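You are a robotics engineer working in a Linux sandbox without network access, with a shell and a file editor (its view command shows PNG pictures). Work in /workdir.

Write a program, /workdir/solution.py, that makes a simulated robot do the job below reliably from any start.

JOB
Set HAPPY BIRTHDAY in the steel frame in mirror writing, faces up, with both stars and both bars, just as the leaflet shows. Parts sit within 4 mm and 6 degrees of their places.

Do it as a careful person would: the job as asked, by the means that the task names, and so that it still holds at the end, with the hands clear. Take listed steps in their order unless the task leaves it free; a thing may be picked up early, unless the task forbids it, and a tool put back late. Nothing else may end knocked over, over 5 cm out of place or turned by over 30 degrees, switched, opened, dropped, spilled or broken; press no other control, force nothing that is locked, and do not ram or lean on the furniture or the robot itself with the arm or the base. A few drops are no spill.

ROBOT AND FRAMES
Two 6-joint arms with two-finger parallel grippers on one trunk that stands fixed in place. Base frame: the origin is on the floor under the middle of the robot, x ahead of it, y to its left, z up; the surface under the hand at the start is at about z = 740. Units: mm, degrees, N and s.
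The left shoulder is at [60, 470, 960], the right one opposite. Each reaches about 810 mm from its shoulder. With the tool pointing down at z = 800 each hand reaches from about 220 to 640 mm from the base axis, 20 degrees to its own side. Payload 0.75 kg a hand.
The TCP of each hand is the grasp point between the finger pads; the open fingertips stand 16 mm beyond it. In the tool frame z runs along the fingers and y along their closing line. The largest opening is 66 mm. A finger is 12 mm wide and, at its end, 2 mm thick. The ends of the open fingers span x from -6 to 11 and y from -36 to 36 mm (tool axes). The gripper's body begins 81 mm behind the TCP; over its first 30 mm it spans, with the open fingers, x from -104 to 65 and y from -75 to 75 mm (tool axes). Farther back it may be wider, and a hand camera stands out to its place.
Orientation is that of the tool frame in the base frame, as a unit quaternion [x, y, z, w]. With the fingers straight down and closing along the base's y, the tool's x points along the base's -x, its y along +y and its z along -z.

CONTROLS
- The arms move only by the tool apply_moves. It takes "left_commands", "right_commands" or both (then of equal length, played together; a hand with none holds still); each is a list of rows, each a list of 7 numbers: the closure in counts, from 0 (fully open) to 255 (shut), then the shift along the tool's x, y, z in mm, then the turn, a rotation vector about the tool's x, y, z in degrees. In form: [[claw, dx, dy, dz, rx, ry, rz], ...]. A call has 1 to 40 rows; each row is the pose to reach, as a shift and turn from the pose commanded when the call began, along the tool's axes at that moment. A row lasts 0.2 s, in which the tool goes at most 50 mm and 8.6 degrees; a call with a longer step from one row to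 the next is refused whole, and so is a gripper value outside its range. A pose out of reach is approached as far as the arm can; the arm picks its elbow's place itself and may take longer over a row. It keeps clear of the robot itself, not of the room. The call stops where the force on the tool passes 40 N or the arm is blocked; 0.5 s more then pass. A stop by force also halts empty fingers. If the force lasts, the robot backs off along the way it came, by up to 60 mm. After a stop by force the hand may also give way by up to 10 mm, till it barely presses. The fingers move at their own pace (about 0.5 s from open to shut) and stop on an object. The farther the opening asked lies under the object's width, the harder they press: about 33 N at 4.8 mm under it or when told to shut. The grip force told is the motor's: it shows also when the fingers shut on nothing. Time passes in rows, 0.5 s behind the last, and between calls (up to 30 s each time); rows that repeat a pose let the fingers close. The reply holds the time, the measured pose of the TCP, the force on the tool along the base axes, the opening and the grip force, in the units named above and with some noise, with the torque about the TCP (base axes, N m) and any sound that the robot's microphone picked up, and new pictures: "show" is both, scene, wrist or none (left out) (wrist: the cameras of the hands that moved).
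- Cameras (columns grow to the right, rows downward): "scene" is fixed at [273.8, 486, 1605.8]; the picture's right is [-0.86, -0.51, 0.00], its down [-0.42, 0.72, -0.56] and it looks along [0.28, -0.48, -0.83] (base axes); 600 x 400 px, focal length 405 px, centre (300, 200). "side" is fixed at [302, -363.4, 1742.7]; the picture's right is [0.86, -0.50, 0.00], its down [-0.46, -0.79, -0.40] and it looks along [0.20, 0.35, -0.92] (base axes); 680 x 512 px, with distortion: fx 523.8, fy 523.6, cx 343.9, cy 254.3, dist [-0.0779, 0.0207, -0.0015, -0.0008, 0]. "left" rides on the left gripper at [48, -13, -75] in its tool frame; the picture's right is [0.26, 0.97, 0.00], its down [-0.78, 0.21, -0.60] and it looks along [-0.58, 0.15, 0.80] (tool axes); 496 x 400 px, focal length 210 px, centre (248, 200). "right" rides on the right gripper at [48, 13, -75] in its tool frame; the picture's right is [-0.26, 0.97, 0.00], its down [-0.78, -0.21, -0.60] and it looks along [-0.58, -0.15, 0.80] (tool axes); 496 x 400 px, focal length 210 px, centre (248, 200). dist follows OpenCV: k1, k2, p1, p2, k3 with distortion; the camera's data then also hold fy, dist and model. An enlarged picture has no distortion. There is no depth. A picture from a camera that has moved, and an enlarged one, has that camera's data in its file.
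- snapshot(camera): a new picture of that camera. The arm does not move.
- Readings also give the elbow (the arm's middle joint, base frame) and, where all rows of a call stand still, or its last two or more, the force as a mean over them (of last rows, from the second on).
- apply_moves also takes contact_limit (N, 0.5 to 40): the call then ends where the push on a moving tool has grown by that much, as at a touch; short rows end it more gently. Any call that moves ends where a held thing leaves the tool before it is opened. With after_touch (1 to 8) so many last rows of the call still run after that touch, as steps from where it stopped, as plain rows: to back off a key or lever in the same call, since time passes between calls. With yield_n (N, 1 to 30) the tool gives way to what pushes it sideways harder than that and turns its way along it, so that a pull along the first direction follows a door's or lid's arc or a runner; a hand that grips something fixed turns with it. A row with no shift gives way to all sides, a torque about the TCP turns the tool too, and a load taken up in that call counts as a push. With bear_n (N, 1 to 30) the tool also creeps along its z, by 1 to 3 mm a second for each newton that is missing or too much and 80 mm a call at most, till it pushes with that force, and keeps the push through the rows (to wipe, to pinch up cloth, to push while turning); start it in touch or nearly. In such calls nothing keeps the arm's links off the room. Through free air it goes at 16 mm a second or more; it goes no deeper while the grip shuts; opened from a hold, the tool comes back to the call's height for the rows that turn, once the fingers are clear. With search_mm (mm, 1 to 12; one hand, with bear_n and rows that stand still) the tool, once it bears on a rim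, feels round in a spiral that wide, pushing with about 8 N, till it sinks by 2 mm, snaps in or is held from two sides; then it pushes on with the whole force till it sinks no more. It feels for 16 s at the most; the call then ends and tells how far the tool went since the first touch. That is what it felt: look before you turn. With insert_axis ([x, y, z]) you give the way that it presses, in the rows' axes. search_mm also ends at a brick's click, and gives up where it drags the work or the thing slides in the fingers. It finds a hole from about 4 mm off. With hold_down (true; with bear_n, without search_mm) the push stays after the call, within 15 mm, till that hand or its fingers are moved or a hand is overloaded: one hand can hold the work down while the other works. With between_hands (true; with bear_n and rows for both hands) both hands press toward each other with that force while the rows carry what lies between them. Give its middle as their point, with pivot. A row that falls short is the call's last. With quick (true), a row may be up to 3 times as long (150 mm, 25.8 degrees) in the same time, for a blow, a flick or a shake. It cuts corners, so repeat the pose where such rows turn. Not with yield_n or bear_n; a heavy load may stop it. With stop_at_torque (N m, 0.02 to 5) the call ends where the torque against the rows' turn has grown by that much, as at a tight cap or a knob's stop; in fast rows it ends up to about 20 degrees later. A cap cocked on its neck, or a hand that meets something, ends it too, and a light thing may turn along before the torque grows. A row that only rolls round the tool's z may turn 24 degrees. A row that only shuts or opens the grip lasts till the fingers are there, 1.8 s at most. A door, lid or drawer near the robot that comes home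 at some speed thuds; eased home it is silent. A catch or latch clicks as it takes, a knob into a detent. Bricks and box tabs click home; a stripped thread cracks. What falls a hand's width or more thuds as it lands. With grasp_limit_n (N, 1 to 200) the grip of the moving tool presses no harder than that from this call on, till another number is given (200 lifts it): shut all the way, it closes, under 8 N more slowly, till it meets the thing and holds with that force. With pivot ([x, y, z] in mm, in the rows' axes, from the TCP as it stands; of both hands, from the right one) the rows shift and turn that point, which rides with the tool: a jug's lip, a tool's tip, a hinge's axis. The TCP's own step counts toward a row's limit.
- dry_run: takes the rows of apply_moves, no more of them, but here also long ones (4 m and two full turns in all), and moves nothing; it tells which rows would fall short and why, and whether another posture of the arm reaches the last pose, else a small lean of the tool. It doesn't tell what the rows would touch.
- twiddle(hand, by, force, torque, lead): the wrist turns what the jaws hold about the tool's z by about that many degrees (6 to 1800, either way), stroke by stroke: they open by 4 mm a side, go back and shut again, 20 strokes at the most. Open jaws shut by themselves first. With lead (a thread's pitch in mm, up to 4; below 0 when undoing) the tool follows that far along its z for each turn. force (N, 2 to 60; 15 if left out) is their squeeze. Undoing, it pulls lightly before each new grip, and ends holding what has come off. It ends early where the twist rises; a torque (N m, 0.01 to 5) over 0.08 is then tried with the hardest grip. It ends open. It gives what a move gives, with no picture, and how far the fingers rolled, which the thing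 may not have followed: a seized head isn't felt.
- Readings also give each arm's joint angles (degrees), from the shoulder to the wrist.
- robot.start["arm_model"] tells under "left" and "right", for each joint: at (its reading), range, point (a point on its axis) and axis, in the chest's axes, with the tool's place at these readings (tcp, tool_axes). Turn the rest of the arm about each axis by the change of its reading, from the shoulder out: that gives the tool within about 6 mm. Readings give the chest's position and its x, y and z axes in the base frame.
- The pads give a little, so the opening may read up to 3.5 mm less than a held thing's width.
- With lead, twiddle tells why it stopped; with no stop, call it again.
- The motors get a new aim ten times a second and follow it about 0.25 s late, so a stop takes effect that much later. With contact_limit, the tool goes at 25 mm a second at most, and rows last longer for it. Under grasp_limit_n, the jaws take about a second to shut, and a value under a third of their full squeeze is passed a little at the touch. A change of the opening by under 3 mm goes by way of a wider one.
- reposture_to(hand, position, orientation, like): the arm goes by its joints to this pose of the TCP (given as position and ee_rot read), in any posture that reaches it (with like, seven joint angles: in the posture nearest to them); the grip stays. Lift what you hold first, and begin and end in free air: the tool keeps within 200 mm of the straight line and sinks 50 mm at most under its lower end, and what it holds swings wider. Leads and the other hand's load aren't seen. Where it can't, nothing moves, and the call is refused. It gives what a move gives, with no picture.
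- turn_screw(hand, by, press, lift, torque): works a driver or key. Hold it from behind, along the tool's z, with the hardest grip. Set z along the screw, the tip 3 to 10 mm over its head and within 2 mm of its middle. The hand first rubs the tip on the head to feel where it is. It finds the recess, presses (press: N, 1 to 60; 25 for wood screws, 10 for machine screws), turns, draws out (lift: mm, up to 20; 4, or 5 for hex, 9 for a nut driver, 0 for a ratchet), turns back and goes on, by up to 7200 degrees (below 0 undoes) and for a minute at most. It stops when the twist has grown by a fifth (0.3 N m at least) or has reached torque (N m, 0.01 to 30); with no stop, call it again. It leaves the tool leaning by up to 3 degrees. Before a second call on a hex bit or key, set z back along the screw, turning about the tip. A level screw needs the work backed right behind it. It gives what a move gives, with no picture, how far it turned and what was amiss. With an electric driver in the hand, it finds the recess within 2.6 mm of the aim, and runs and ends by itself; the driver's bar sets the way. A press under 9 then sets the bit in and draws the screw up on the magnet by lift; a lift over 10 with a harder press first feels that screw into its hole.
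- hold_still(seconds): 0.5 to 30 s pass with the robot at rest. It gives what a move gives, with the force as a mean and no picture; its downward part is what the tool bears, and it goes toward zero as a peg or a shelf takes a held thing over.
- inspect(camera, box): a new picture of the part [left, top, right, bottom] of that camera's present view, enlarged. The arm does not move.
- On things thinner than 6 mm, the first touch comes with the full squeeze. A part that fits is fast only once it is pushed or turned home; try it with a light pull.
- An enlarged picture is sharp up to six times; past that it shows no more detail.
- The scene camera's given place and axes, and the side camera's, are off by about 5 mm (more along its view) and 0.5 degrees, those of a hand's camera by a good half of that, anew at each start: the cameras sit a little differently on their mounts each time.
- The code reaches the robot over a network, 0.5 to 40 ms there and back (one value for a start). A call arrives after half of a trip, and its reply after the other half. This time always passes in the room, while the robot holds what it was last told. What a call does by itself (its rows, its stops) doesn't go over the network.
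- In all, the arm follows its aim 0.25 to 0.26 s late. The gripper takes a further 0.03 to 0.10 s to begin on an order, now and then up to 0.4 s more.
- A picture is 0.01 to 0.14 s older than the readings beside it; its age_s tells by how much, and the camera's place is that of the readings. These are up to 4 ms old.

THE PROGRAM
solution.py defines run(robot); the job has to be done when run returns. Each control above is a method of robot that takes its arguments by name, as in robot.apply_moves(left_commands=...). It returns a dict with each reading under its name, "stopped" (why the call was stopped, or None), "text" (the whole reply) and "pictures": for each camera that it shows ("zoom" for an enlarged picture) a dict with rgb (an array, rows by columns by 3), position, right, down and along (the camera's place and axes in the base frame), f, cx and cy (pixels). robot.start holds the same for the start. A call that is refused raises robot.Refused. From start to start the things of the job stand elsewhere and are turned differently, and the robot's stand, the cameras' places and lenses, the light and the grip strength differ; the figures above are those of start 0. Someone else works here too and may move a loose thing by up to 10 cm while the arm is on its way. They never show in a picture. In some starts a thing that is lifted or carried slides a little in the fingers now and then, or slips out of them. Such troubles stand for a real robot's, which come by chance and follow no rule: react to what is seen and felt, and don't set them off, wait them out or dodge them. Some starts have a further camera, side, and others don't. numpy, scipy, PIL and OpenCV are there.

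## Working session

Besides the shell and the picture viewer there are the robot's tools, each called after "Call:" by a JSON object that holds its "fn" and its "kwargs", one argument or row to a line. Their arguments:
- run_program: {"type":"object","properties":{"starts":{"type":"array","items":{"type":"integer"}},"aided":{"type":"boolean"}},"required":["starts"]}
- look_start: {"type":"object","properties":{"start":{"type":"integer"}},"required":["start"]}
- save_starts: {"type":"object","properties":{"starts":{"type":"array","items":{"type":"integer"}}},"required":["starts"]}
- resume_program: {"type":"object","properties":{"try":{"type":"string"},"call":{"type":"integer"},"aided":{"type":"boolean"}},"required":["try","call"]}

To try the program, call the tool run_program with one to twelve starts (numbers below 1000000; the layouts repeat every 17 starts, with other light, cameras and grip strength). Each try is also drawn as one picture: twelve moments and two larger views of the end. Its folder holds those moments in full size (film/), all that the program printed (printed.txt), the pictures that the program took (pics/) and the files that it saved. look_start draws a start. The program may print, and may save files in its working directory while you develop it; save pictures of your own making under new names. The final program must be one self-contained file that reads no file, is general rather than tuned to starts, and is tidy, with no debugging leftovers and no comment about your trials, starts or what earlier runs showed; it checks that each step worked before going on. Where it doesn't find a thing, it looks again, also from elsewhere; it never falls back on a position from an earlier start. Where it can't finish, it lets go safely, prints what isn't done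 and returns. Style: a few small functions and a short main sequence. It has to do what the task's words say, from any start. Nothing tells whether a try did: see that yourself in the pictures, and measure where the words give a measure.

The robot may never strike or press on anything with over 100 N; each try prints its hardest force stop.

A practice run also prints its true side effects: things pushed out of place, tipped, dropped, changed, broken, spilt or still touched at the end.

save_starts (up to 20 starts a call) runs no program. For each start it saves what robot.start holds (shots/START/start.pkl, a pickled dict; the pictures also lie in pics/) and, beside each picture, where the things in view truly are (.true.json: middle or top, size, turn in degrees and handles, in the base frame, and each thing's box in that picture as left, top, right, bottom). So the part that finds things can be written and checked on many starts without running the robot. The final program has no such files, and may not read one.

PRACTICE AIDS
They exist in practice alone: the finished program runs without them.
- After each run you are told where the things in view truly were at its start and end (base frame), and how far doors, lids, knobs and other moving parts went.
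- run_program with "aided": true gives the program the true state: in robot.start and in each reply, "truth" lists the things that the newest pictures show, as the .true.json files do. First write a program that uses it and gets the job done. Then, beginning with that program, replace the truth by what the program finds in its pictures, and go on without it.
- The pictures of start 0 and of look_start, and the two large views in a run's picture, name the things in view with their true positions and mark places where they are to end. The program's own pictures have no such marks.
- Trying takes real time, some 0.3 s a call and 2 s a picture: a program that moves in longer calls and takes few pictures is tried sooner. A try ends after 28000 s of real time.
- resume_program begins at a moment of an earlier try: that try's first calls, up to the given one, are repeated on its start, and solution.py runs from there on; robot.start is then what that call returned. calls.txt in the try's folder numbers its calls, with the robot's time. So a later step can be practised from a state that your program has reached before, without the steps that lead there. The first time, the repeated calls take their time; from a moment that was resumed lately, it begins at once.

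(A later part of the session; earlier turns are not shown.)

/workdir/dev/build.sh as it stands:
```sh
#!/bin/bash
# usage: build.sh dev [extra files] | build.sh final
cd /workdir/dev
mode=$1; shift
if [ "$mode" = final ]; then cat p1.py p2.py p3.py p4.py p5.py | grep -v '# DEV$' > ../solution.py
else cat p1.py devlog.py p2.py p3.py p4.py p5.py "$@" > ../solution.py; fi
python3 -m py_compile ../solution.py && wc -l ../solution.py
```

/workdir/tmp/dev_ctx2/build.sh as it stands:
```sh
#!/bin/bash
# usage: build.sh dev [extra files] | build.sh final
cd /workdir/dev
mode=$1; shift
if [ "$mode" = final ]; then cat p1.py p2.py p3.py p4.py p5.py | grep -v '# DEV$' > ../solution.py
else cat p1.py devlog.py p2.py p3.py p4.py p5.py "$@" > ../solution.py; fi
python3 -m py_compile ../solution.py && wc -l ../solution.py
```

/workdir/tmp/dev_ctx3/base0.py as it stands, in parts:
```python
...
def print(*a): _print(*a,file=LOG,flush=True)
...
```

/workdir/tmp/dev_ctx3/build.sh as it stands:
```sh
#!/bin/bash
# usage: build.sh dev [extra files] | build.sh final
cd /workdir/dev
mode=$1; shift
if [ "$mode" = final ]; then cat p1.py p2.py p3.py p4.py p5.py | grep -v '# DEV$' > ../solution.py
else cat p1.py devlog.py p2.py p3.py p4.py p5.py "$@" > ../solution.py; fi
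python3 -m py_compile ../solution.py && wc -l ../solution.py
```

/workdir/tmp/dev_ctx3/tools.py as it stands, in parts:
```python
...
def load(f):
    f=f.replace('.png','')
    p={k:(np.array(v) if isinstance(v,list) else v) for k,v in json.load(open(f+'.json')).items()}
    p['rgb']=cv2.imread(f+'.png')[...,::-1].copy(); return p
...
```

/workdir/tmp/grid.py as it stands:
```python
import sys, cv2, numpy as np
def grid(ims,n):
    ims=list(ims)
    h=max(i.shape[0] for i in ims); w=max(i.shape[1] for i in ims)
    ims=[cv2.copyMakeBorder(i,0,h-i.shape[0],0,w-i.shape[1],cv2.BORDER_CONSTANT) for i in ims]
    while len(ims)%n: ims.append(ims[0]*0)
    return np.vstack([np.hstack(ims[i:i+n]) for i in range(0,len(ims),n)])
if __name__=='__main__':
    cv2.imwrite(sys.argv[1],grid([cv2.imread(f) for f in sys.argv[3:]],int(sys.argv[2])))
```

View /workdir/tmp/g1.png

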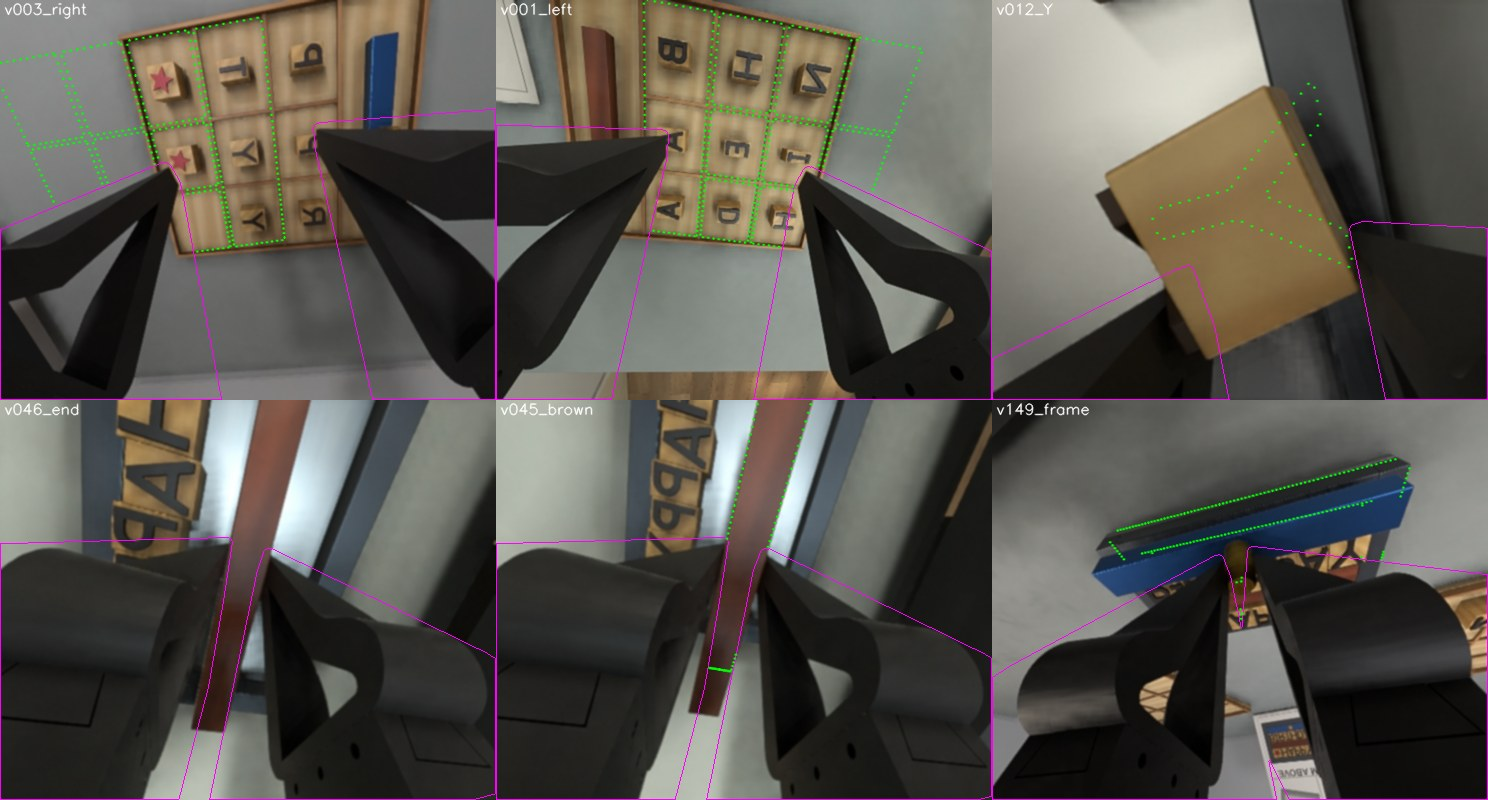

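```bash
cd /workdir; grep -v -e '\[ v' -e ' read ' runs/013_start6/log.txt | sed 's/  */ /g' | awk '/refound frame/{n++} n>=2' | cut -c1-170 | grep -v " measure \* " | head -60 | tail -42; echo; grep -v -e ' miss ' runs/013_start9/log.txt | grep -B4 -A8 "grasp brown" | cut -c1-170
```

```text
 right miss [12.64 2.84 11.69 1.22 -1.1 1.27] dq [-1.27 -0.42 -1.65 0.87 0.63 -3.14] way [ 1. 1. 1. -1. -1. 1.] t 88.7
 right miss [10.74 -1.96 5.59 0.42 -1.02 0.99] dq [-1.22 -0.27 -0.67 0.11 0.13 -2.37] way [ 1. 1. 1. -1. -1. 1.] t 89.8
 align right frame [ 6.14 -5.1 4.19 0.01 4.43 -1.76] 0.99
REVIEW unseen [] t 89.8
frame at [327.62 -45.32 750. 0. 0. -96.88] -23.82
 right miss [ 6.97 7.57 -6.42 0.15 0.75 0.4 ] dq [ 0.71 2.54 -1.98 0.37 0.1 0.14] way [-1. -1. -1. 1. 1. -1.] t 92.8
 left miss [ 1.15 4.3 0.39 0.49 -0.61 -0.44] dq [ 0.1 -0.56 0.88 0.77 -0.19 0.29] way [-1. 1. -1. 1. 1. -1.] t 96.0
 align left frame [-9.19 -0.3 -0.8 -1.55 -3.88 3.74] 0.93
REVIEW unseen [] t 96.0
 left miss [ 0.69 -2.81 1.9 -0.75 -0.21 0.35] dq [-0.04 -0.17 -0.04 -0.83 -0.15 0.08] way [ 1. -1. -1. 1. 1. 1.] t 99.5
 right miss [ 0.67 6.66 -2.03 -0.32 0.46 0.6 ] dq [ 0.81 0.99 -1.39 -0.39 0.88 0.61] way [ 1. 1. 1. 1. -1. -1.] t 101.5
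 align right right case [-3.99 -7.17 4.14 3.09 4.1 -1.86] 0.98
grasp * [ 458.82 -263.22 760. 180. -15. 96.94] [22.32 33.34 10.71 15.95 40.79 91.42]
 right miss [2.32 3.18 2.83 0.08 0.16 0.05] dq [ 0.21 0.15 -1.04 -0.13 0.96 0.44] way [-1. 1. 1. 1. -1. -1.] t 103.3
 right miss [ 0.12 1.58 0.13 0.1 0.02 -0.12] dq [ 0.15 0.07 -0.15 0.1 0.02 0.21] way [-1. -1. 1. 1. -1. -1.] t 104.4
 right miss [ 0.3 0.49 0.23 -0.06 -0.03 0.03] dq [ 0.08 0.02 -0.12 -0.14 0.06 0.16] way [-1. -1. 1. -1. -1. -1.] t 105.6
 settled 2 [-0.22 -0.46 -0.22 0.06 0.01 -0.04]
gripped * 24.4 [-0.43 0. 0.22] t 106.7
 right miss [ 6.6 -8.15 2.57 -0.3 -0.96 0.4 ] dq [-0.82 -0.96 1.29 -0.79 -0.56 -0.92] way [ 1. 1. -1. -1. 1. 1.] t 109.9
 align right frame [ 0.89 -5.92 3.42 0.97 4.95 -1.66] 0.91
 hover * [-52.02 30.33 42.23 0.47 -0.03 0.56] F [-4.1 -5.8 0.9] w 24.4
 right miss [ 2.25 -4.85 -0.25 -0.1 -0.39 0.08] dq [-0.38 -0.55 1.13 -0.29 -0.7 -0.37] way [ 1. 1. -1. 1. -1. 1.] t 111.5
 right miss [ 0.75 -2.35 -0.05 -0.09 -0.23 0.1 ] dq [-0.14 -0.3 0.59 -0.21 -0.34 -0.16] way [ 1. 1. -1. 1. 1. 1.] t 112.7
 right miss [ 0.75 -0.75 0.35 -0.09 -0.05 0.04] dq [-0.09 -0.05 0.01 -0.09 0.09 -0.08] way [ 1. 1. -1. 1. 1. 1.] t 113.7
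 settled 3 [-0.76 0.78 -0.33 0.09 0.05 -0.05]
 right miss [ 0.53 1.92 0.74 0.51 -0.14 -0.18] dq [ 0.03 0.01 -0.06 0.2 -0.45 0.07] way [ 1. 1. 1. 1. -1. -1.] t 115.2
 settled 0 [-0.73 -1.99 -0.82 -0.49 0.15 0.24]
 steered * [-62.87 28.52 6.45 0.09 0.5 -0.24] F [0.7 1.9 2.5] w 24.4
 right miss [-2.37 -0.03 -0.16 0.09 0.24 0.17] dq [ 0.11 -0.18 0.39 0.4 -0.14 -0.29] way [-1. 1. -1. -1. 1. -1.] t 116.4
 right miss [-0.97 0.17 -0.86 -0.08 0.09 0.14] dq [ 0.07 0.08 0. 0.07 0.03 -0.11] way [-1. 1. -1. -1. 1. 1.] t 117.5
 settled 1 [ 1.02 -0.15 0.88 0.06 -0.09 -0.15]
 steered * [-64.41 30.24 3.73 -0.08 -0.07 0.15] F [-3.9 -7.8 1.3] w 24.4
 right miss [-0.19 0.17 -4.7 -0.4 0.41 0.09] dq [-0.03 0.77 -0.58 0.18 0.38 -0.18] way [-1. -1. -1. -1. 1. 1.] t 120.3
 right miss [ 3.4 -3.79 3.01 0.6 -0.1 -0.07] dq [-0.79 -0.72 0.67 0.77 -0.43 -1.24] way [-1. -1. 1. 1. -1. -1.] t 122.0
 align right frame [ 5.86 -7.11 3.67 0.7 4.55 -1.94] 1.0
 right miss [-0.18 -0.83 -0.04 -0.14 -0.15 -0.34] dq [ 0.08 -0.13 0.22 -0.42 -0.1 0.63] way [ 1. 1. -1. -1. 1. 1.] t 124.0
 align right frame [ 2.48 -5.39 4.27 0.37 4.76 -1.38] 0.99
REVIEW *(0.2 -2.3 -0) unseen [] t 124.0
 right miss [ 4.02 18.85 -5.37 0.18 1.26 -0.81] dq [ 1.9 2.5 -3.56 0.04 1.68 3.1 ] way [-1. 1. 1. 1. -1. -1.] t 127.8
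 right miss [ 7.82 11.24 -3.77 0.38 0.6 -0.55] dq [ 0.91 2.31 -3.51 0.24 1.41 1.66] way [-1. -1. 1. -1. -1. -1.] t 129.1
 align right right case [-0.73 -0.32 4.81 3.99 3.73 -1.2 ] 0.98
 measure Y [-0.57 -0.76 0. 0. 0. -0. ] 0.98 0.93

REVIEW *(0.1 -0.7 0) Y(0.5 -0.7 -0) P(0.7 -1.6 -0) P(0.6 -0.4 -0) A(0.5 -3.6 0) H(0.6 -0.7 -0) *(1.7 -0.9 -1) unseen [] t 277.9
  align left left case [-1.97  0.96 -6.09  5.36 -2.49 -0.08] 0.94
  measure brown [ 0.01  2.75  0.    0.    0.   -0.28] 0.77 
   [ v043_brown ]
grasp brown [ 661.94  205.64  754.2  -163.47  -14.41  -93.27] [ -18.69   63.03  -46.03  -17.74   54.39 -100.92]
   settled 2 [-0.32  1.33 -0.4   0.28 -0.07  0.54]
gripped brown 16.7 [1.33 0.   0.4 ] t 289.9
  align left frame [-6.07 -6.68 -5.3   2.32 -5.12 -4.71] 1.0
   [ v044_frame ]
  measure brown [ 0.34 -0.01  0.69  0.19 -0.24 -0.24] 0.68 
   [ v045_brown ]
   hover brown [-8.32 -9.46 44.86  1.21 -0.22 -1.15]  F [-2.9  5.8  1.1] w 16.7
   settled 1 [-1.67  0.11 -0.68 -0.1   0.43  0.65]
```

```bash
cd /workdir; for s in 3 8 13 15; do grep -A9 "gripped blue" runs/013_start$s/log.txt | grep -v ' miss ' | cut -c1-130 | head -7; done; python3 tmp/grid.py tmp/g1.png 3 $(ls runs/013_start9/v*_brown.jpg | tail -2 | head -1) runs/013_start15/v143* runs/013_start15/v144* runs/013_start15/v145* $(ls runs/013_start3/v*_frame.jpg | tail -1)  $(ls runs/013_start8/v*_frame.jpg | tail -1); ls runs/013_start15/v14*
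```

```text
gripped blue 13.1 [0.   0.93 0.08] t 531.8
  align right frame [-9.31  2.98  8.14  2.48 -1.32  0.69] 0.86
   [ v120_frame ]
  measure blue [ 0.63 -0.42 -0.65 -0.56  0.42  0.28] 0.95 
   [ v121_blue ]
   hover blue [ -7.75 -47.09  45.17  -0.08   0.5    1.62]  F [-3.5 -8.4  0.1] w 13.1
   settled 2 [-0.06  0.03  0.1  -0.25  0.26 -0.08]
gripped blue 12.9 [-0.   -0.15  0.37] t 567.1
  align right frame [ 5.26 -4.05  6.41  1.4  -0.63  0.27] 0.42
   [ v124_frame ]
  align right frame [-7.48 -3.25  6.64  2.01  0.96  0.92] 0.85
   [ v125_frame ]
  measure blue [ 0.96 -0.02  0.25 -0.56  0.31 -0.04] 0.93 
   [ v126_blue ]
gripped blue 13.1 [ 0.    0.42 -0.8 ] t 564.4
  align right frame [ 1.82 -3.61  3.09 -1.01 -0.74  0.85] 0.9
   [ v139_frame ]
  measure blue [ 0.22  0.44  0.04 -0.63  0.12  0.1 ] 0.94 
   [ v140_blue ]
   hover blue [  2.08 -46.75  39.69   0.16   0.46   1.3 ]  F [-2.2 -6.8  0. ] w 13.1
   settled 2 [-0.53  0.24  0.49  0.07  0.32  0.15]
gripped blue 13.2 [ 0.   -0.07 -0.66] t 597.6
  align right frame [ 3.67  3.07  7.55  3.89  1.03 -1.36] 0.19
   [ v142_frame ]
  align right frame [-5.08  0.03 -1.81  1.7   2.93 -1.44] 0.51
   [ v143_frame ]
  align right frame [ 1.34  3.79  6.55  4.16  0.96 -1.26] 0.84
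   [ v144_frame ]
runs/013_start15/v140_right.jpg
runs/013_start15/v141_blue.jpg
runs/013_start15/v142_frame.jpg
runs/013_start15/v143_frame.jpg
runs/013_start15/v144_frame.jpg
runs/013_start15/v145_frame.jpg
runs/013_start15/v146_frame.jpg
runs/013_start15/v147_frame.jpg
runs/013_start15/v148_frame.jpg
runs/013_start15/v149_frame.jpg
```

View /workdir/tmp/g1.png

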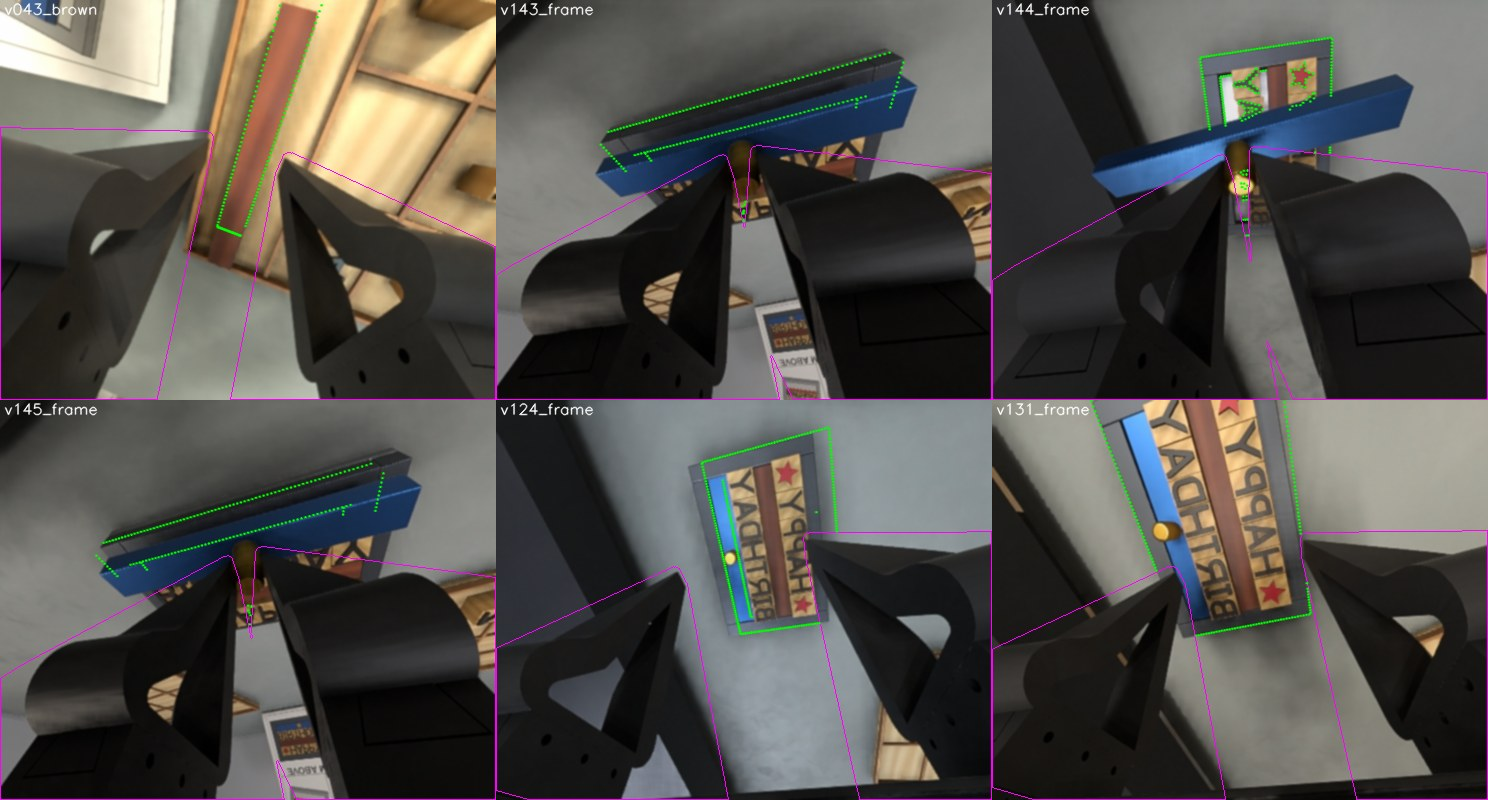

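```bash
cd /workdir; cat > tmp/lag2.py <<'E'
import pickle,sys,glob,numpy as np
np.set_printoptions(precision=2,suppress=True,linewidth=200)
def rows(d):
    f=open(d+'/moves.pkl','rb'); R=[]
    while True:
        try: R.append(pickle.load(f))
        except EOFError: return R
if len(sys.argv)>2:
    for s,j,a,c,w,n,t in rows(sys.argv[1]):
        if s==sys.argv[2] and float(sys.argv[3])<t<float(sys.argv[4]): print(t,n,'q',j.round(0),'j-c',j-c,'w',w.astype(int))
else:
  for d in sorted(glob.glob(sys.argv[1])):
    R=rows(d)
    for side in('left','right'):
        r=[x for x in R if x[0]==side]
        if len(r)<8: continue
        e=np.array([x[1]-x[3] for x in r]); w=np.array([x[4] for x in r]); m=np.array([x[1]-x[2] for x in r]); n=np.array([x[5] for x in r])
        h=[(np.median(e[w[:,k]<0,k])-np.median(e[w[:,k]>0,k])) for k in range(6)]
        print(d[5:],side[0],len(r),'backlash',np.array(h),'rms miss long',np.sqrt((m[n>5]**2).mean(0)))
E
python3 tmp/lag2.py 'runs/013*' 2>/dev/null; python3 tmp/lag2.py runs/013_start6 right 20 145
```

```text
013_start10 l 8 backlash [0.7  1.02 0.81 0.53 0.62 0.02] rms miss long [0.17 0.31 0.16 0.32 0.42 0.45]
013_start11 l 108 backlash [0.59 1.5  0.78 0.13 0.2  0.37] rms miss long [0.12 0.52 0.55 0.94 0.37 0.35]
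013_start11 r 134 backlash [0.36 1.21 0.73 0.2  0.09 0.46] rms miss long [0.88 0.74 0.58 0.38 0.62 0.41]
013_start13 l 109 backlash [0.56 1.48 0.77 0.3  0.14 0.4 ] rms miss long [0.17 0.59 0.53 0.95 0.43 0.39]
013_start13 r 142 backlash [0.49 1.29 0.91 0.38 0.25 0.43] rms miss long [0.21 0.6  0.64 0.99 0.46 0.47]
013_start14 l 112 backlash [0.61 1.51 0.74 0.33 0.34 0.46] rms miss long [0.13 0.56 0.68 0.96 0.59 0.37]
013_start14 r 117 backlash [0.7  1.38 0.67 0.25 0.12 0.53] rms miss long [0.19 0.41 0.41 0.87 0.25 0.45]
013_start15 l 142 backlash [0.5  1.56 1.24 0.31 0.29 0.43] rms miss long [0.27 0.54 1.01 0.35 0.52 0.37]
013_start15 r 139 backlash [0.47 1.27 0.59 0.41 0.05 0.57] rms miss long [0.26 0.46 0.68 0.78 0.31 0.52]
013_start3 l 112 backlash [0.58 1.49 1.2  0.21 0.23 0.51] rms miss long [0.22 0.63 0.69 0.36 0.38 0.44]
013_start3 r 137 backlash [0.42 1.37 0.72 0.33 0.17 0.43] rms miss long [0.24 0.33 0.48 1.13 0.27 0.58]
013_start6 r 42 backlash [2.78 2.15 2.79 0.71 0.47 2.23] rms miss long [1.7  1.45 2.27 0.75 1.2  1.98]
013_start8 l 127 backlash [0.47 1.6  0.78 0.43 0.21 0.34] rms miss long [0.22 0.5  0.68 0.98 0.53 0.51]
013_start8 r 138 backlash [0.67 1.38 0.84 0.23 0.33 0.4 ] rms miss long [0.17 0.63 0.46 0.9  0.36 0.43]
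013_start9 l 43 backlash [0.61 1.69 0.95 0.1  0.45 0.61] rms miss long [0.11 0.54 0.44 0.75 0.36 0.34]
013_start9 r 72 backlash [0.42 1.25 0.63 0.23 0.17 0.62] rms miss long [1.18 0.28 0.59 0.44 0.67 0.5 ]
23.5 5 q [ 10.  31. -11.  22.  68.  92.] j-c [ 0.34 -0.48  1.17  0.57 -0.28 -0.32] w [-1  1 -1  1  1 -1]
25.7 3 q [12. 19.  9. 18. 56. 92.] j-c [-0.41  0.97 -0.45  0.79  0.53 -0.33] w [ 1 -1  1 -1 -1  1]
29.0 3 q [12. 29. -8. 17. 63. 93.] j-c [ 0.24 -0.18  0.49  0.63  0.18 -0.31] w [-1  1 -1 -1  1  1]
32.1 3 q [ 11.  44. -35.  15.  74.  97.] j-c [ 0.46  0.15 -0.01  0.49  0.44 -0.2 ] w [-1  1 -1 -1  1  1]
36.3 8 q [ 38.  46. -37.   6.  65. 125.] j-c [-0.21 -0.2   0.32  0.09  0.35 -0.17] w [ 1  1 -1 -1  1  1]
38.5 4 q [ 37.  53. -33.  15.  59. 110.] j-c [ 0.32  0.04 -1.11 -0.08  0.48  0.31] w [-1  1  1  1 -1 -1]
40.3 4 q [ 37.  57. -32.  16.  55. 108.] j-c [ 0.33 -0.17 -0.27  0.03  0.38  0.21] w [-1  1  1  1 -1 -1]
41.5 1 q [ 37.  57. -33.  16.  56. 108.] j-c [ 0.36  0.01 -0.32 -0.07  0.72  0.38] w [-1  1 -1 -1  1  1]
64.0 6 q [ 53.  30. -10.   8.  53. 138.] j-c [ 0.52 -0.22  0.24 -0.48  0.35  0.74] w [-1  1 -1  1  1 -1]
66.4 5 q [ 54.  32.   8.  12.  30. 138.] j-c [-0.1  -0.49 -0.41 -0.79  0.11  1.12] w [ 1  1  1  1 -1 -1]
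68.3 4 q [ 55.  37.   8.  15.  25. 135.] j-c [-0.38 -0.56  0.38 -0.88  0.12  1.04] w [ 1  1 -1  1 -1 -1]
69.4 1 q [ 55.  37.   8.  15.  26. 134.] j-c [-0.43 -0.42  0.3  -0.46  0.31  0.38] w [ 1  1 -1  1  1 -1]
85.3 6 q [ 54.  22.   2.  11.  47. 136.] j-c [-3.17  0.89 -2.37  1.08  2.27 -2.82] w [-1 -1 -1  1  1 -1]
86.7 2 q [ 55.  22.   2.  10.  46. 137.] j-c [-3.72  1.09 -3.66  1.02  2.44 -3.41] w [ 1 -1  1 -1 -1  1]
88.7 3 q [ 54.  23.  11.   6.  38. 143.] j-c [-3.34 -0.55 -3.77  1.73  2.72 -4.55] w [ 1  1  1 -1 -1  1]
89.8 2 q [ 54.  24.  12.   6.  37. 144.] j-c [-4.13 -0.69 -3.62  1.58  2.66 -4.62] w [ 1  1  1 -1 -1  1]
92.8 9 q [15.  7. 28. 18. 50. 91.] j-c [-2.47  3.08 -4.66  1.71  2.52 -2.64] w [-1 -1 -1  1  1 -1]
101.5 5 q [23. 30.  9. 12. 46. 97.] j-c [-2.43  1.21 -5.66  1.21  3.57 -2.07] w [ 1  1  1  1 -1 -1]
103.3 3 q [23. 33. 10. 16. 42. 92.] j-c [-1.91  1.07 -6.14  1.2   4.27 -1.82] w [-1  1  1  1 -1 -1]
104.4 1 q [22. 33. 11. 16. 41. 92.] j-c [-1.82  2.24 -5.98  1.34  4.   -1.74] w [-1 -1  1  1 -1 -1]
105.6 1 q [22. 33. 11. 16. 41. 92.] j-c [-1.79  2.25 -6.06  1.37  4.06 -1.64] w [-1 -1  1 -1 -1 -1]
109.9 11 q [ 56.  40. -11.   4.  46. 148.] j-c [-3.19  0.13 -3.98  0.63  3.27 -2.91] w [ 1  1 -1 -1  1  1]
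111.5 2 q [ 56.  42. -12.   4.  44. 148.] j-c [-3.33 -0.13 -3.3   0.38  2.94 -3.01] w [ 1  1 -1  1 -1  1]
112.7 1 q [ 56.  42. -13.   4.  45. 149.] j-c [-3.35 -0.26 -3.05  0.25  2.61 -3.05] w [ 1  1 -1  1  1  1]
113.7 1 q [ 57.  42. -13.   4.  45. 149.] j-c [-3.4  -0.23 -3.22  0.23  2.8  -3.09] w [ 1  1 -1  1  1  1]
115.2 3 q [ 57.  45. -13.   5.  42. 148.] j-c [-3.34 -0.2  -4.03  0.45  2.52 -2.69] w [ 1  1  1  1 -1 -1]
116.4 1 q [ 57.  45. -14.   5.  43. 148.] j-c [-2.69 -0.38 -2.87  0.99  2.32 -3.  ] w [-1  1 -1 -1  1 -1]
117.5 1 q [ 57.  46. -14.   5.  43. 148.] j-c [-2.64 -0.25 -2.98  0.94  2.39 -3.32] w [-1  1 -1 -1  1  1]
120.3 4 q [ 56.  43. -16.   4.  47. 148.] j-c [-2.69  1.64 -3.56  1.09  2.76 -3.47] w [-1 -1 -1 -1  1  1]
122.0 5 q [ 54.  24.  12.   5.  39. 145.] j-c [-3.47  0.69 -3.47  1.61  2.42 -4.36] w [-1 -1  1  1 -1 -1]
124.0 2 q [ 55.  29.  -0.   4.  47. 148.] j-c [-3.71 -0.37 -2.7   1.16  2.25 -3.62] w [ 1  1 -1 -1  1  1]
127.8 12 q [14. 39. -8. 14. 56. 88.] j-c [-1.28  2.17 -7.07  1.13  4.16 -0.42] w [-1  1  1  1 -1 -1]
129.1 2 q [13. 39. -7. 14. 55. 87.] j-c [-1.43  3.97 -7.86  1.55  4.73 -1.02] w [-1 -1  1 -1 -1 -1]
131.1 4 q [13. 40. -5. 15. 50. 86.] j-c [-0.8   1.58 -8.11  2.24  4.72 -0.79] w [-1  1  1 -1 -1 -1]
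132.5 2 q [13. 39. -4. 14. 49. 85.] j-c [-0.31  2.29 -7.98  2.48  4.18 -0.58] w [-1 -1  1 -1 -1 -1]
133.8 2 q [12. 39. -4. 14. 50. 85.] j-c [ 0.09  0.74 -8.47  2.97  4.31 -0.73] w [-1  1  1 -1  1 -1]
135.2 2 q [12. 39. -3. 14. 49. 85.] j-c [ 0.48  0.12 -8.82  3.36  4.2  -0.81] w [-1  1  1 -1 -1 -1]
136.6 2 q [12. 41. -2. 14. 50. 85.] j-c [ 0.11  1.13 -7.96  2.84  5.02 -1.09] w [-1  1  1 -1  1  1]
137.8 1 q [11. 40. -2. 13. 49. 85.] j-c [-1.12  2.64 -6.78  1.68  4.7  -0.92] w [ 1 -1 -1  1 -1  1]
142.5 13 q [ 52.  35.   1.   5.  39. 143.] j-c [-3.6  -0.42 -3.01  1.43  2.57 -3.99] w [ 1  1 -1 -1  1  1]
143.9 2 q [ 53.  36.   0.   5.  39. 144.] j-c [-3.69 -0.21 -3.16  1.2   2.47 -4.09] w [ 1  1 -1  1  1  1]
```

```bash
cd /workdir; grep -v -e '\[ v' -e ' read ' -e miss runs/013_start6/log.txt | sed 's/  */ /g' | grep -e drag -e pinch -e refound -e STOP | cut -c1-150; awk '$2>68 && $2<88' runs/013_start6/calls.txt | tr '\n' ';'
```

```text
refound left case [563.66 206.77 748. 0. 0. -89.74]
refound right case [ 559.34 -318.71 748. 0. 0. -83.22]
refound frame [554.46 -51.2 750. 0. 0. -79.01]
pinch 15.0
drag [479.24 -50.84] [495.04 -61.98 755.24 178.93 -19.86 99.94] 6.81 15.1 [18.6 8.7 -9.1]
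drag [456.22 -41.08] [481.27 -62.44 755.97 179.01 -19.44 98.03] 6.9 15.0 [19. 5.3 -7.3]
drag [433.25 -31.22] [466.12 -59.4 756.64 178.65 -19.33 95.68] 6.31 15.0 [18.1 3.5 -7.5]
drag [410. -22.03] [451. -54.51 757.41 178.9 -19.15 93.17] 4.96 15.0 [19.2 0.4 -5.8]
drag [386.33 -13.96] [433.63 -47.4 758.6 178.58 -19.08 91.41] 2.41 15.1 [16. 0.7 -7.2]
drag [363.73 -8.5 ] [416.41 -40.97 759.18 178.18 -19.53 90.05] 0.0 15.1 [15.6 -3.5 0.1]
drag [344.31 -6.3 ] [398.62 -36.38 760.4 177.64 -20.18 89.37] 0.0 15.4 [15.4 -2.9 0.2]
drag [324.97 -5.14] [379.46 -31.19 760.96 177.61 -20.49 88.71] 0.0 15.3 [16.8 -2.1 -0.5]
drag [304.04 -4.51] [358.97 -26.78 761.77 177.67 -20.55 88.04] 0.0 15.3 [17.9 -1.8 -1.1]
drag [282.11 -4.57] [335.65 -23.31 762.42 177.67 -20.79 87.62] 0.0 15.3 [17. -2.4 0.3]
refound frame [389.98 -36.15 750. 0. 0. -93.86]
pinch 14.9
drag [312.51 -30.77] [328.25 -37.8 753.42 179.15 -19.73 85.65] 6.84 15.0 [ 13.1 8. -11.4]
drag [287.81 -26.94] [312.03 -38.32 754.42 179.03 -19.71 84.35] 6.69 15.2 [13.3 6.1 -8.5]
drag [263.19 -22.59] [293.94 -36.72 755.21 179.05 -19.69 84.27] 5.73 15.2 [12.9 0.6 -5. ]
drag [238.69 -17.64] [276.5 -32.8 755.97 179.01 -19.44 83.95] 4.03 15.2 [13.4 1.8 -8.1]
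drag [222.48 -14.51] [272.7 -31.29 756.28 178.79 -19.52 83.82] 2.01 15.2 [ 15.2 4.6 -10. ]
drag [209.97 -12.32] [266.17 -29.4 756.57 178.97 -19.44 84.21] 0.0 15.1 [13.2 -0.6 -4.8]
drag [203.88 -11.38] [265.97 -29.5 756.57 178.97 -19.44 84.21] 0.0 15.1 [12.7 -0.3 -5.4]
refound frame [327.62 -45.32 750. 0. 0. -96.88]
36 68.3 s apply_moves;37 69.4 s apply_moves;38 70.6 s apply_moves;39 72.3 s apply_moves;40 73.9 s apply_moves;41 75.5 s apply_moves;42 77.0 s apply_moves;43 78.0 s apply_moves;44 78.7 s apply_moves;45 79.5 s apply_moves;46 81.0 s apply_moves;47 82.0 s apply_moves;48 83.1 s apply_moves;49 85.3 s apply_moves;50 86.7 s apply_moves;
```

```bash
cd /workdir; tail -8 runs/013_start11/calls.txt; tail -6 runs/013_start14/calls.txt; grep " bar " runs/013*/log.txt | cut -c10-120 | sed 's/  */ /g' | awk '$NF>0.6' | head -40; python3 - <<'E'
import cv2,glob,numpy as np,sys
sys.path.insert(0,'tmp'); from grid import grid
import re
def last(d,pat,k=-1): return sorted(glob.glob(f'runs/{d}/{pat}'))[k]
a=cv2.imread(last('013_start11','pics/*right.png',-2)); b=cv2.imread(last('013_start3','v121_blue.jpg')); c=cv2.imread(last('013_start15','v143*')); d=cv2.imread(last('013_start9','v002*'))
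z=lambda i:cv2.resize(i[90:250,150:350],(496,400),interpolation=cv2.INTER_CUBIC)
cv2.imwrite('tmp/g1.png',grid([z(a),z(b),z(c),d],2))
E
```

```text
353 555.3 s apply_moves
354 556.4 s apply_moves
355 557.6 s apply_moves
356 558.7 s apply_moves
357 559.9 s apply_moves
358 561.0 s apply_moves
359 564.0 s apply_moves
360 564.0 s snapshot
342 530.8 s apply_moves
343 531.9 s apply_moves
344 533.0 s apply_moves
345 534.2 s apply_moves
346 536.3 s apply_moves
347 536.3 s snapshot
start10/log.txt: bar blue [28.95 73.66 0. 0. 0. 0.05] 0.45 0.77
start10/log.txt: bar brown [-0.26 94.42 0. 0. 0. -0.19] 0.66 1.0
start11/log.txt: bar blue [28.9 73.77 0. 0. 0. -0.02] 0.43 0.74
start11/log.txt: bar brown [-0.37 94.51 0. 0. 0. -0.28] 0.6 1.0
start11/log.txt: bar blue [ 0.11 95.12 0. 0. 0. 0.72] 0.74 1.0
start13/log.txt: bar blue [28.62 73.63 0. 0. 0. 0.12] 0.36 0.73
start13/log.txt: bar brown [-0.2 94.39 0. 0. 0. -0.13] 0.66 1.0
start13/log.txt: bar blue [ 0.23 94.76 0. 0. 0. 0.5 ] 0.7 0.99
start14/log.txt: bar brown [-0.14 94.37 0. 0. 0. -0.16] 0.7 1.0
start14/log.txt: bar blue [28.51 73.47 0. 0. 0. 0.31] 0.33 0.77
start14/log.txt: bar blue [ 0.17 94.71 0. 0. 0. 0.4 ] 0.76 0.99
start15/log.txt: bar blue [28.72 73.67 0. 0. 0. 0.02] 0.44 0.77
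start15/log.txt: bar brown [-0.3 94.43 0. 0. 0. -0.24] 0.72 1.0
start15/log.txt: bar blue [ 0.4 94.73 0. 0. 0. 0.49] 0.64 1.0
start3/log.txt: bar brown [-0.15 94.46 0. 0. 0. -0.25] 0.73 1.0
start3/log.txt: bar blue [28.96 73.62 0. 0. 0. 0.03] 0.34 0.77
start3/log.txt: bar blue [ 0.3 94.4 0. 0. 0. 0.03] 0.84 1.0
start6/log.txt: bar brown [-0.16 94.49 0. 0. 0. -0.29] 0.72 1.0
start6/log.txt: bar blue [28.85 73.71 0. 0. 0. 0. ] 0.44 0.77
start6/log.txt: bar blue [ 0.43 94.7 0. 0. 0. 0.31] 0.69 1.0
start8/log.txt: bar brown [-0.23 94.35 0. 0. 0. -0.08] 0.71 1.0
start8/log.txt: bar blue [28.82 73.74 0. 0. 0. 0.08] 0.46 0.77
start8/log.txt: bar blue [ 0.44 94.94 0. 0. 0. 0.74] 0.64 0.99
start9/log.txt: bar brown [-0.31 94.7 0. 0. 0. -0.26] 0.73 1.0
start9/log.txt: bar blue [28.52 73.47 0. 0. 0. 0.36] 0.42 0.75
start9/log.txt: bar blue [-0.11 94.95 0. 0. 0. 0.58] 0.75 1.0
```

View /workdir/tmp/g1.png

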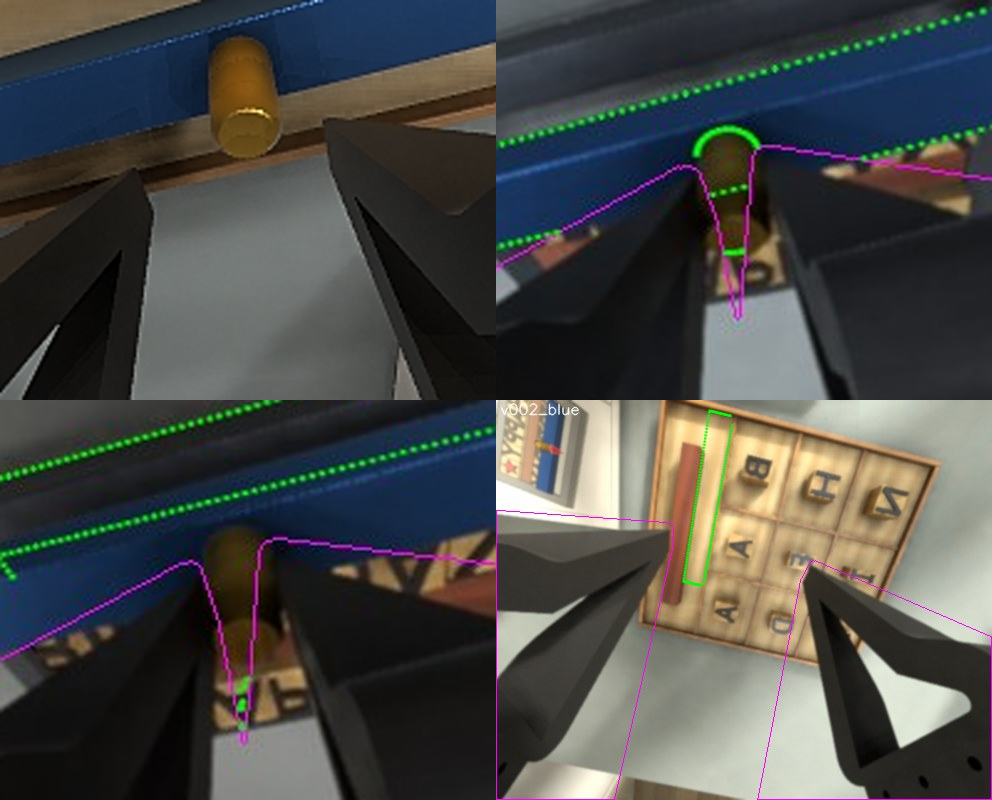

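```bash
cd /workdir; cat > dev/x1.py <<'E'
def run(robot):
    R = Rotation.from_quat(robot.start["right_ee_rot"]).as_matrix()
    def step(v, n, hold=2):
        d = R.T @ np.array(v, float)
        rows = [[255, *map(float, d * (k + 1) / n), 0, 0, 0] for k in range(n)]
        r = robot.apply_moves(right_commands=rows + rows[-1:] * hold, show="none")
        print(v, r["clock"], r["right_position"], r["right_width"], r["right_grip_force"], r["right_wrist_force"], r["stopped"])
        if r["stopped"]: print(r["text"])
        robot.inspect(camera="right", box=[170, 100, 330, 229])
    print(robot.start["right_width"], robot.start["right_grip_force"])
    step((0, 0, 10), 2)
    step((0, 0, 0), 2, 10)
    step((0, 0, 15), 2)
    step((0, 0, 20), 2)
    step((0, 0, 0), 2, 10)
    step((-40, 30, 0), 5)
    step((-80, 60, 0), 3)
    step((-80, 60, 0), 3)
E
dev/build.sh dev x1.py
```

```text
1137 ../solution.py
```

Call:
{"fn": "resume_program", "kwargs": {
  "try": "013_start11",
  "call": 358
}}

```text
start 11: the program ran to its end; ended at 573 s after 16 calls; force stops 0; side effects: none; picture: runs/014_start11/film.png
truly, at the start (base frame, mm): steel type frame middle [560.0, -41.0, 751.0], turned -63.0 degrees; star ornament middle [478.0, -222.0, 760.0], turned -89.0 degrees; wood letter h middle [526.0, 144.0, 760.0], turned -92.0 degrees; wood letter a middle [594.0, 281.0, 760.0], turned -92.0 degrees; wood letter p middle [602.0, -220.0, 760.0], turned -89.0 degrees; wood letter p middle [604.0, -290.0, 760.0], turned -89.0 degrees; wood letter y middle [542.0, -291.0, 760.0], turned -89.0 degrees; star ornament middle [480.0, -292.0, 760.0], turned -89.0 degrees; wood letter b middle [588.0, 141.0, 760.0], turned -92.0 degrees; wood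 letter i middle [467.0, 216.0, 760.0], turned -92.0 degrees; wood letter r middle [605.0, -359.0, 760.0], turned -89.0 degrees; wood letter t middle [540.0, -221.0, 760.0], turned -89.0 degrees; wood letter h middle [470.0, 286.0, 760.0], turned -92.0 degrees; wood letter d middle [532.0, 283.0, 760.0], turned -92.0 degrees; wood letter a middle [591.0, 211.0, 760.0], turned -92.0 degrees; wood letter y middle [543.0, -361.0, 760.0], turned -89.0 degrees
truly, at the end (base frame, mm): steel type frame middle [304.0, -49.0, 751.0], turned -95.0 degrees; star ornament middle [342.0, 13.0, 761.0], turned -95.0 degrees; wood letter h middle [292.0, -46.0, 761.0], turned -96.0 degrees; wood letter a middle [296.0, -6.0, 761.0], turned -95.0 degrees; wood letter p middle [338.0, -34.0, 761.0], turned -95.0 degrees; wood letter p middle [336.0, -51.0, 761.0], turned -95.0 degrees; wood letter y middle [339.0, -13.0, 761.0], turned -95.0 degrees; star ornament middle [330.0, -117.0, 761.0], turned -95.0 degrees; wood letter b middle [285.0, -117.0, 761.0], turned -95.0 degrees; wood letter i middle [286.0, -102.0, 761.0], turned -95.0 degrees; wood letter r middle [288.0, -85.0, 761.0], turned -95.0 degrees; wood letter t middle [290.0, -65.0, 761.0], turned -96.0 degrees; wood letter h middle [332.0, -91.0, 761.0], turned -95.0 degrees; wood letter d middle [294.0, -26.0, 761.0], turned -96.0 degrees; wood letter a middle [334.0, -70.0, 761.0], turned -95.0 degrees; wood letter y middle [298.0, 17.0, 761.0], turned -95.0 degrees
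12.9 33.1
(0, 0, 10) 560.5 [663.2, -281.2, 797.2] 12.9 33.0 [7.3, 3.0, -4.7] None
(0, 0, 0) 563.5 [663.6, -281.0, 798.0] 12.9 32.7 [6.9, 3.2, -3.9] None
(0, 0, 15) 564.9 [660.4, -282.0, 807.0] 12.9 33.2 [1.6, 1.2, -5.3] None
(0, 0, 20) 566.2 [661.6, -281.6, 827.3] 12.9 33.1 [2.7, 0.5, -5.0] None
(0, 0, 0) 569.2 [662.0, -281.2, 828.4] 12.9 33.0 [2.1, 0.7, -5.1] None
(-40, 30, 0) 571.2 [625.9, -248.4, 836.9] 0.0 26.1 [9.9, 4.1, -1.8] None
(-80, 60, 0) 571.9 [623.7, -247.2, 839.2] 0.0 25.7 [-9.0, -3.5, -0.5] stopped in row 1 (right hand): the held thing left the tool; the commanded pose is now the measured one
clock: 571.9
left_position: [400.0, 329.7, 899.4]
left_ee_rot: [-0.7, 0.701, -0.095, -0.093]
left_wrist_force: [2.2, 0.2, 0.7]
left_torque: [0.04, 0.07, 0.01]
left_width: 66.1
left_grip_force: 0.0
left_joint angles: [14.5, 7.0, 0.0, 114.8, 18.1, 55.4, 94.3]
left_elbow: [153.5, 444.8, 1249.2]
right_position: [623.7, -247.2, 839.2]
right_ee_rot: [-0.016, 0.984, -0.011, 0.178]
right_wrist_force: [-9.0, -3.5, -0.5]
right_torque: [0.01, -0.03, -0.02]
right_width: 0.0
right_grip_force: 25.7
right_joint angles: [24.6, 46.6, 0.0, 62.2, -11.5, 53.3, 28.1]
right_elbow: [295.6, -359.1, 1123.7]
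right joints allow a turn about the tool's z of: [140.0, -200.0]
chest position: [0.1, 0.1, 960.1]
chest axes: [[1.0, 0.0, 0.0], [0.0, 1.0, 0.0], [0.0, 0.0, 1.0]]
stopped in row 1 (right hand): the held thing left the tool; the commanded pose is now the measured one
(-80, 60, 0) 573.5 [545.7, -191.1, 829.1] 0.0 25.5 [7.6, 4.8, -1.4] None
```

```bash
cd /workdir; python3 tmp/grid.py tmp/g1.png 3 $(ls runs/014_start11/pics/*zoom.png | head -6); python3 -c "
import cv2; a=cv2.imread('/workdir/tmp/g1.png'); cv2.imwrite('/workdir/tmp/g1.png',cv2.resize(a,None,fx=0.7,fy=0.7,interpolation=cv2.INTER_AREA))"
```

```text
(no output)
```

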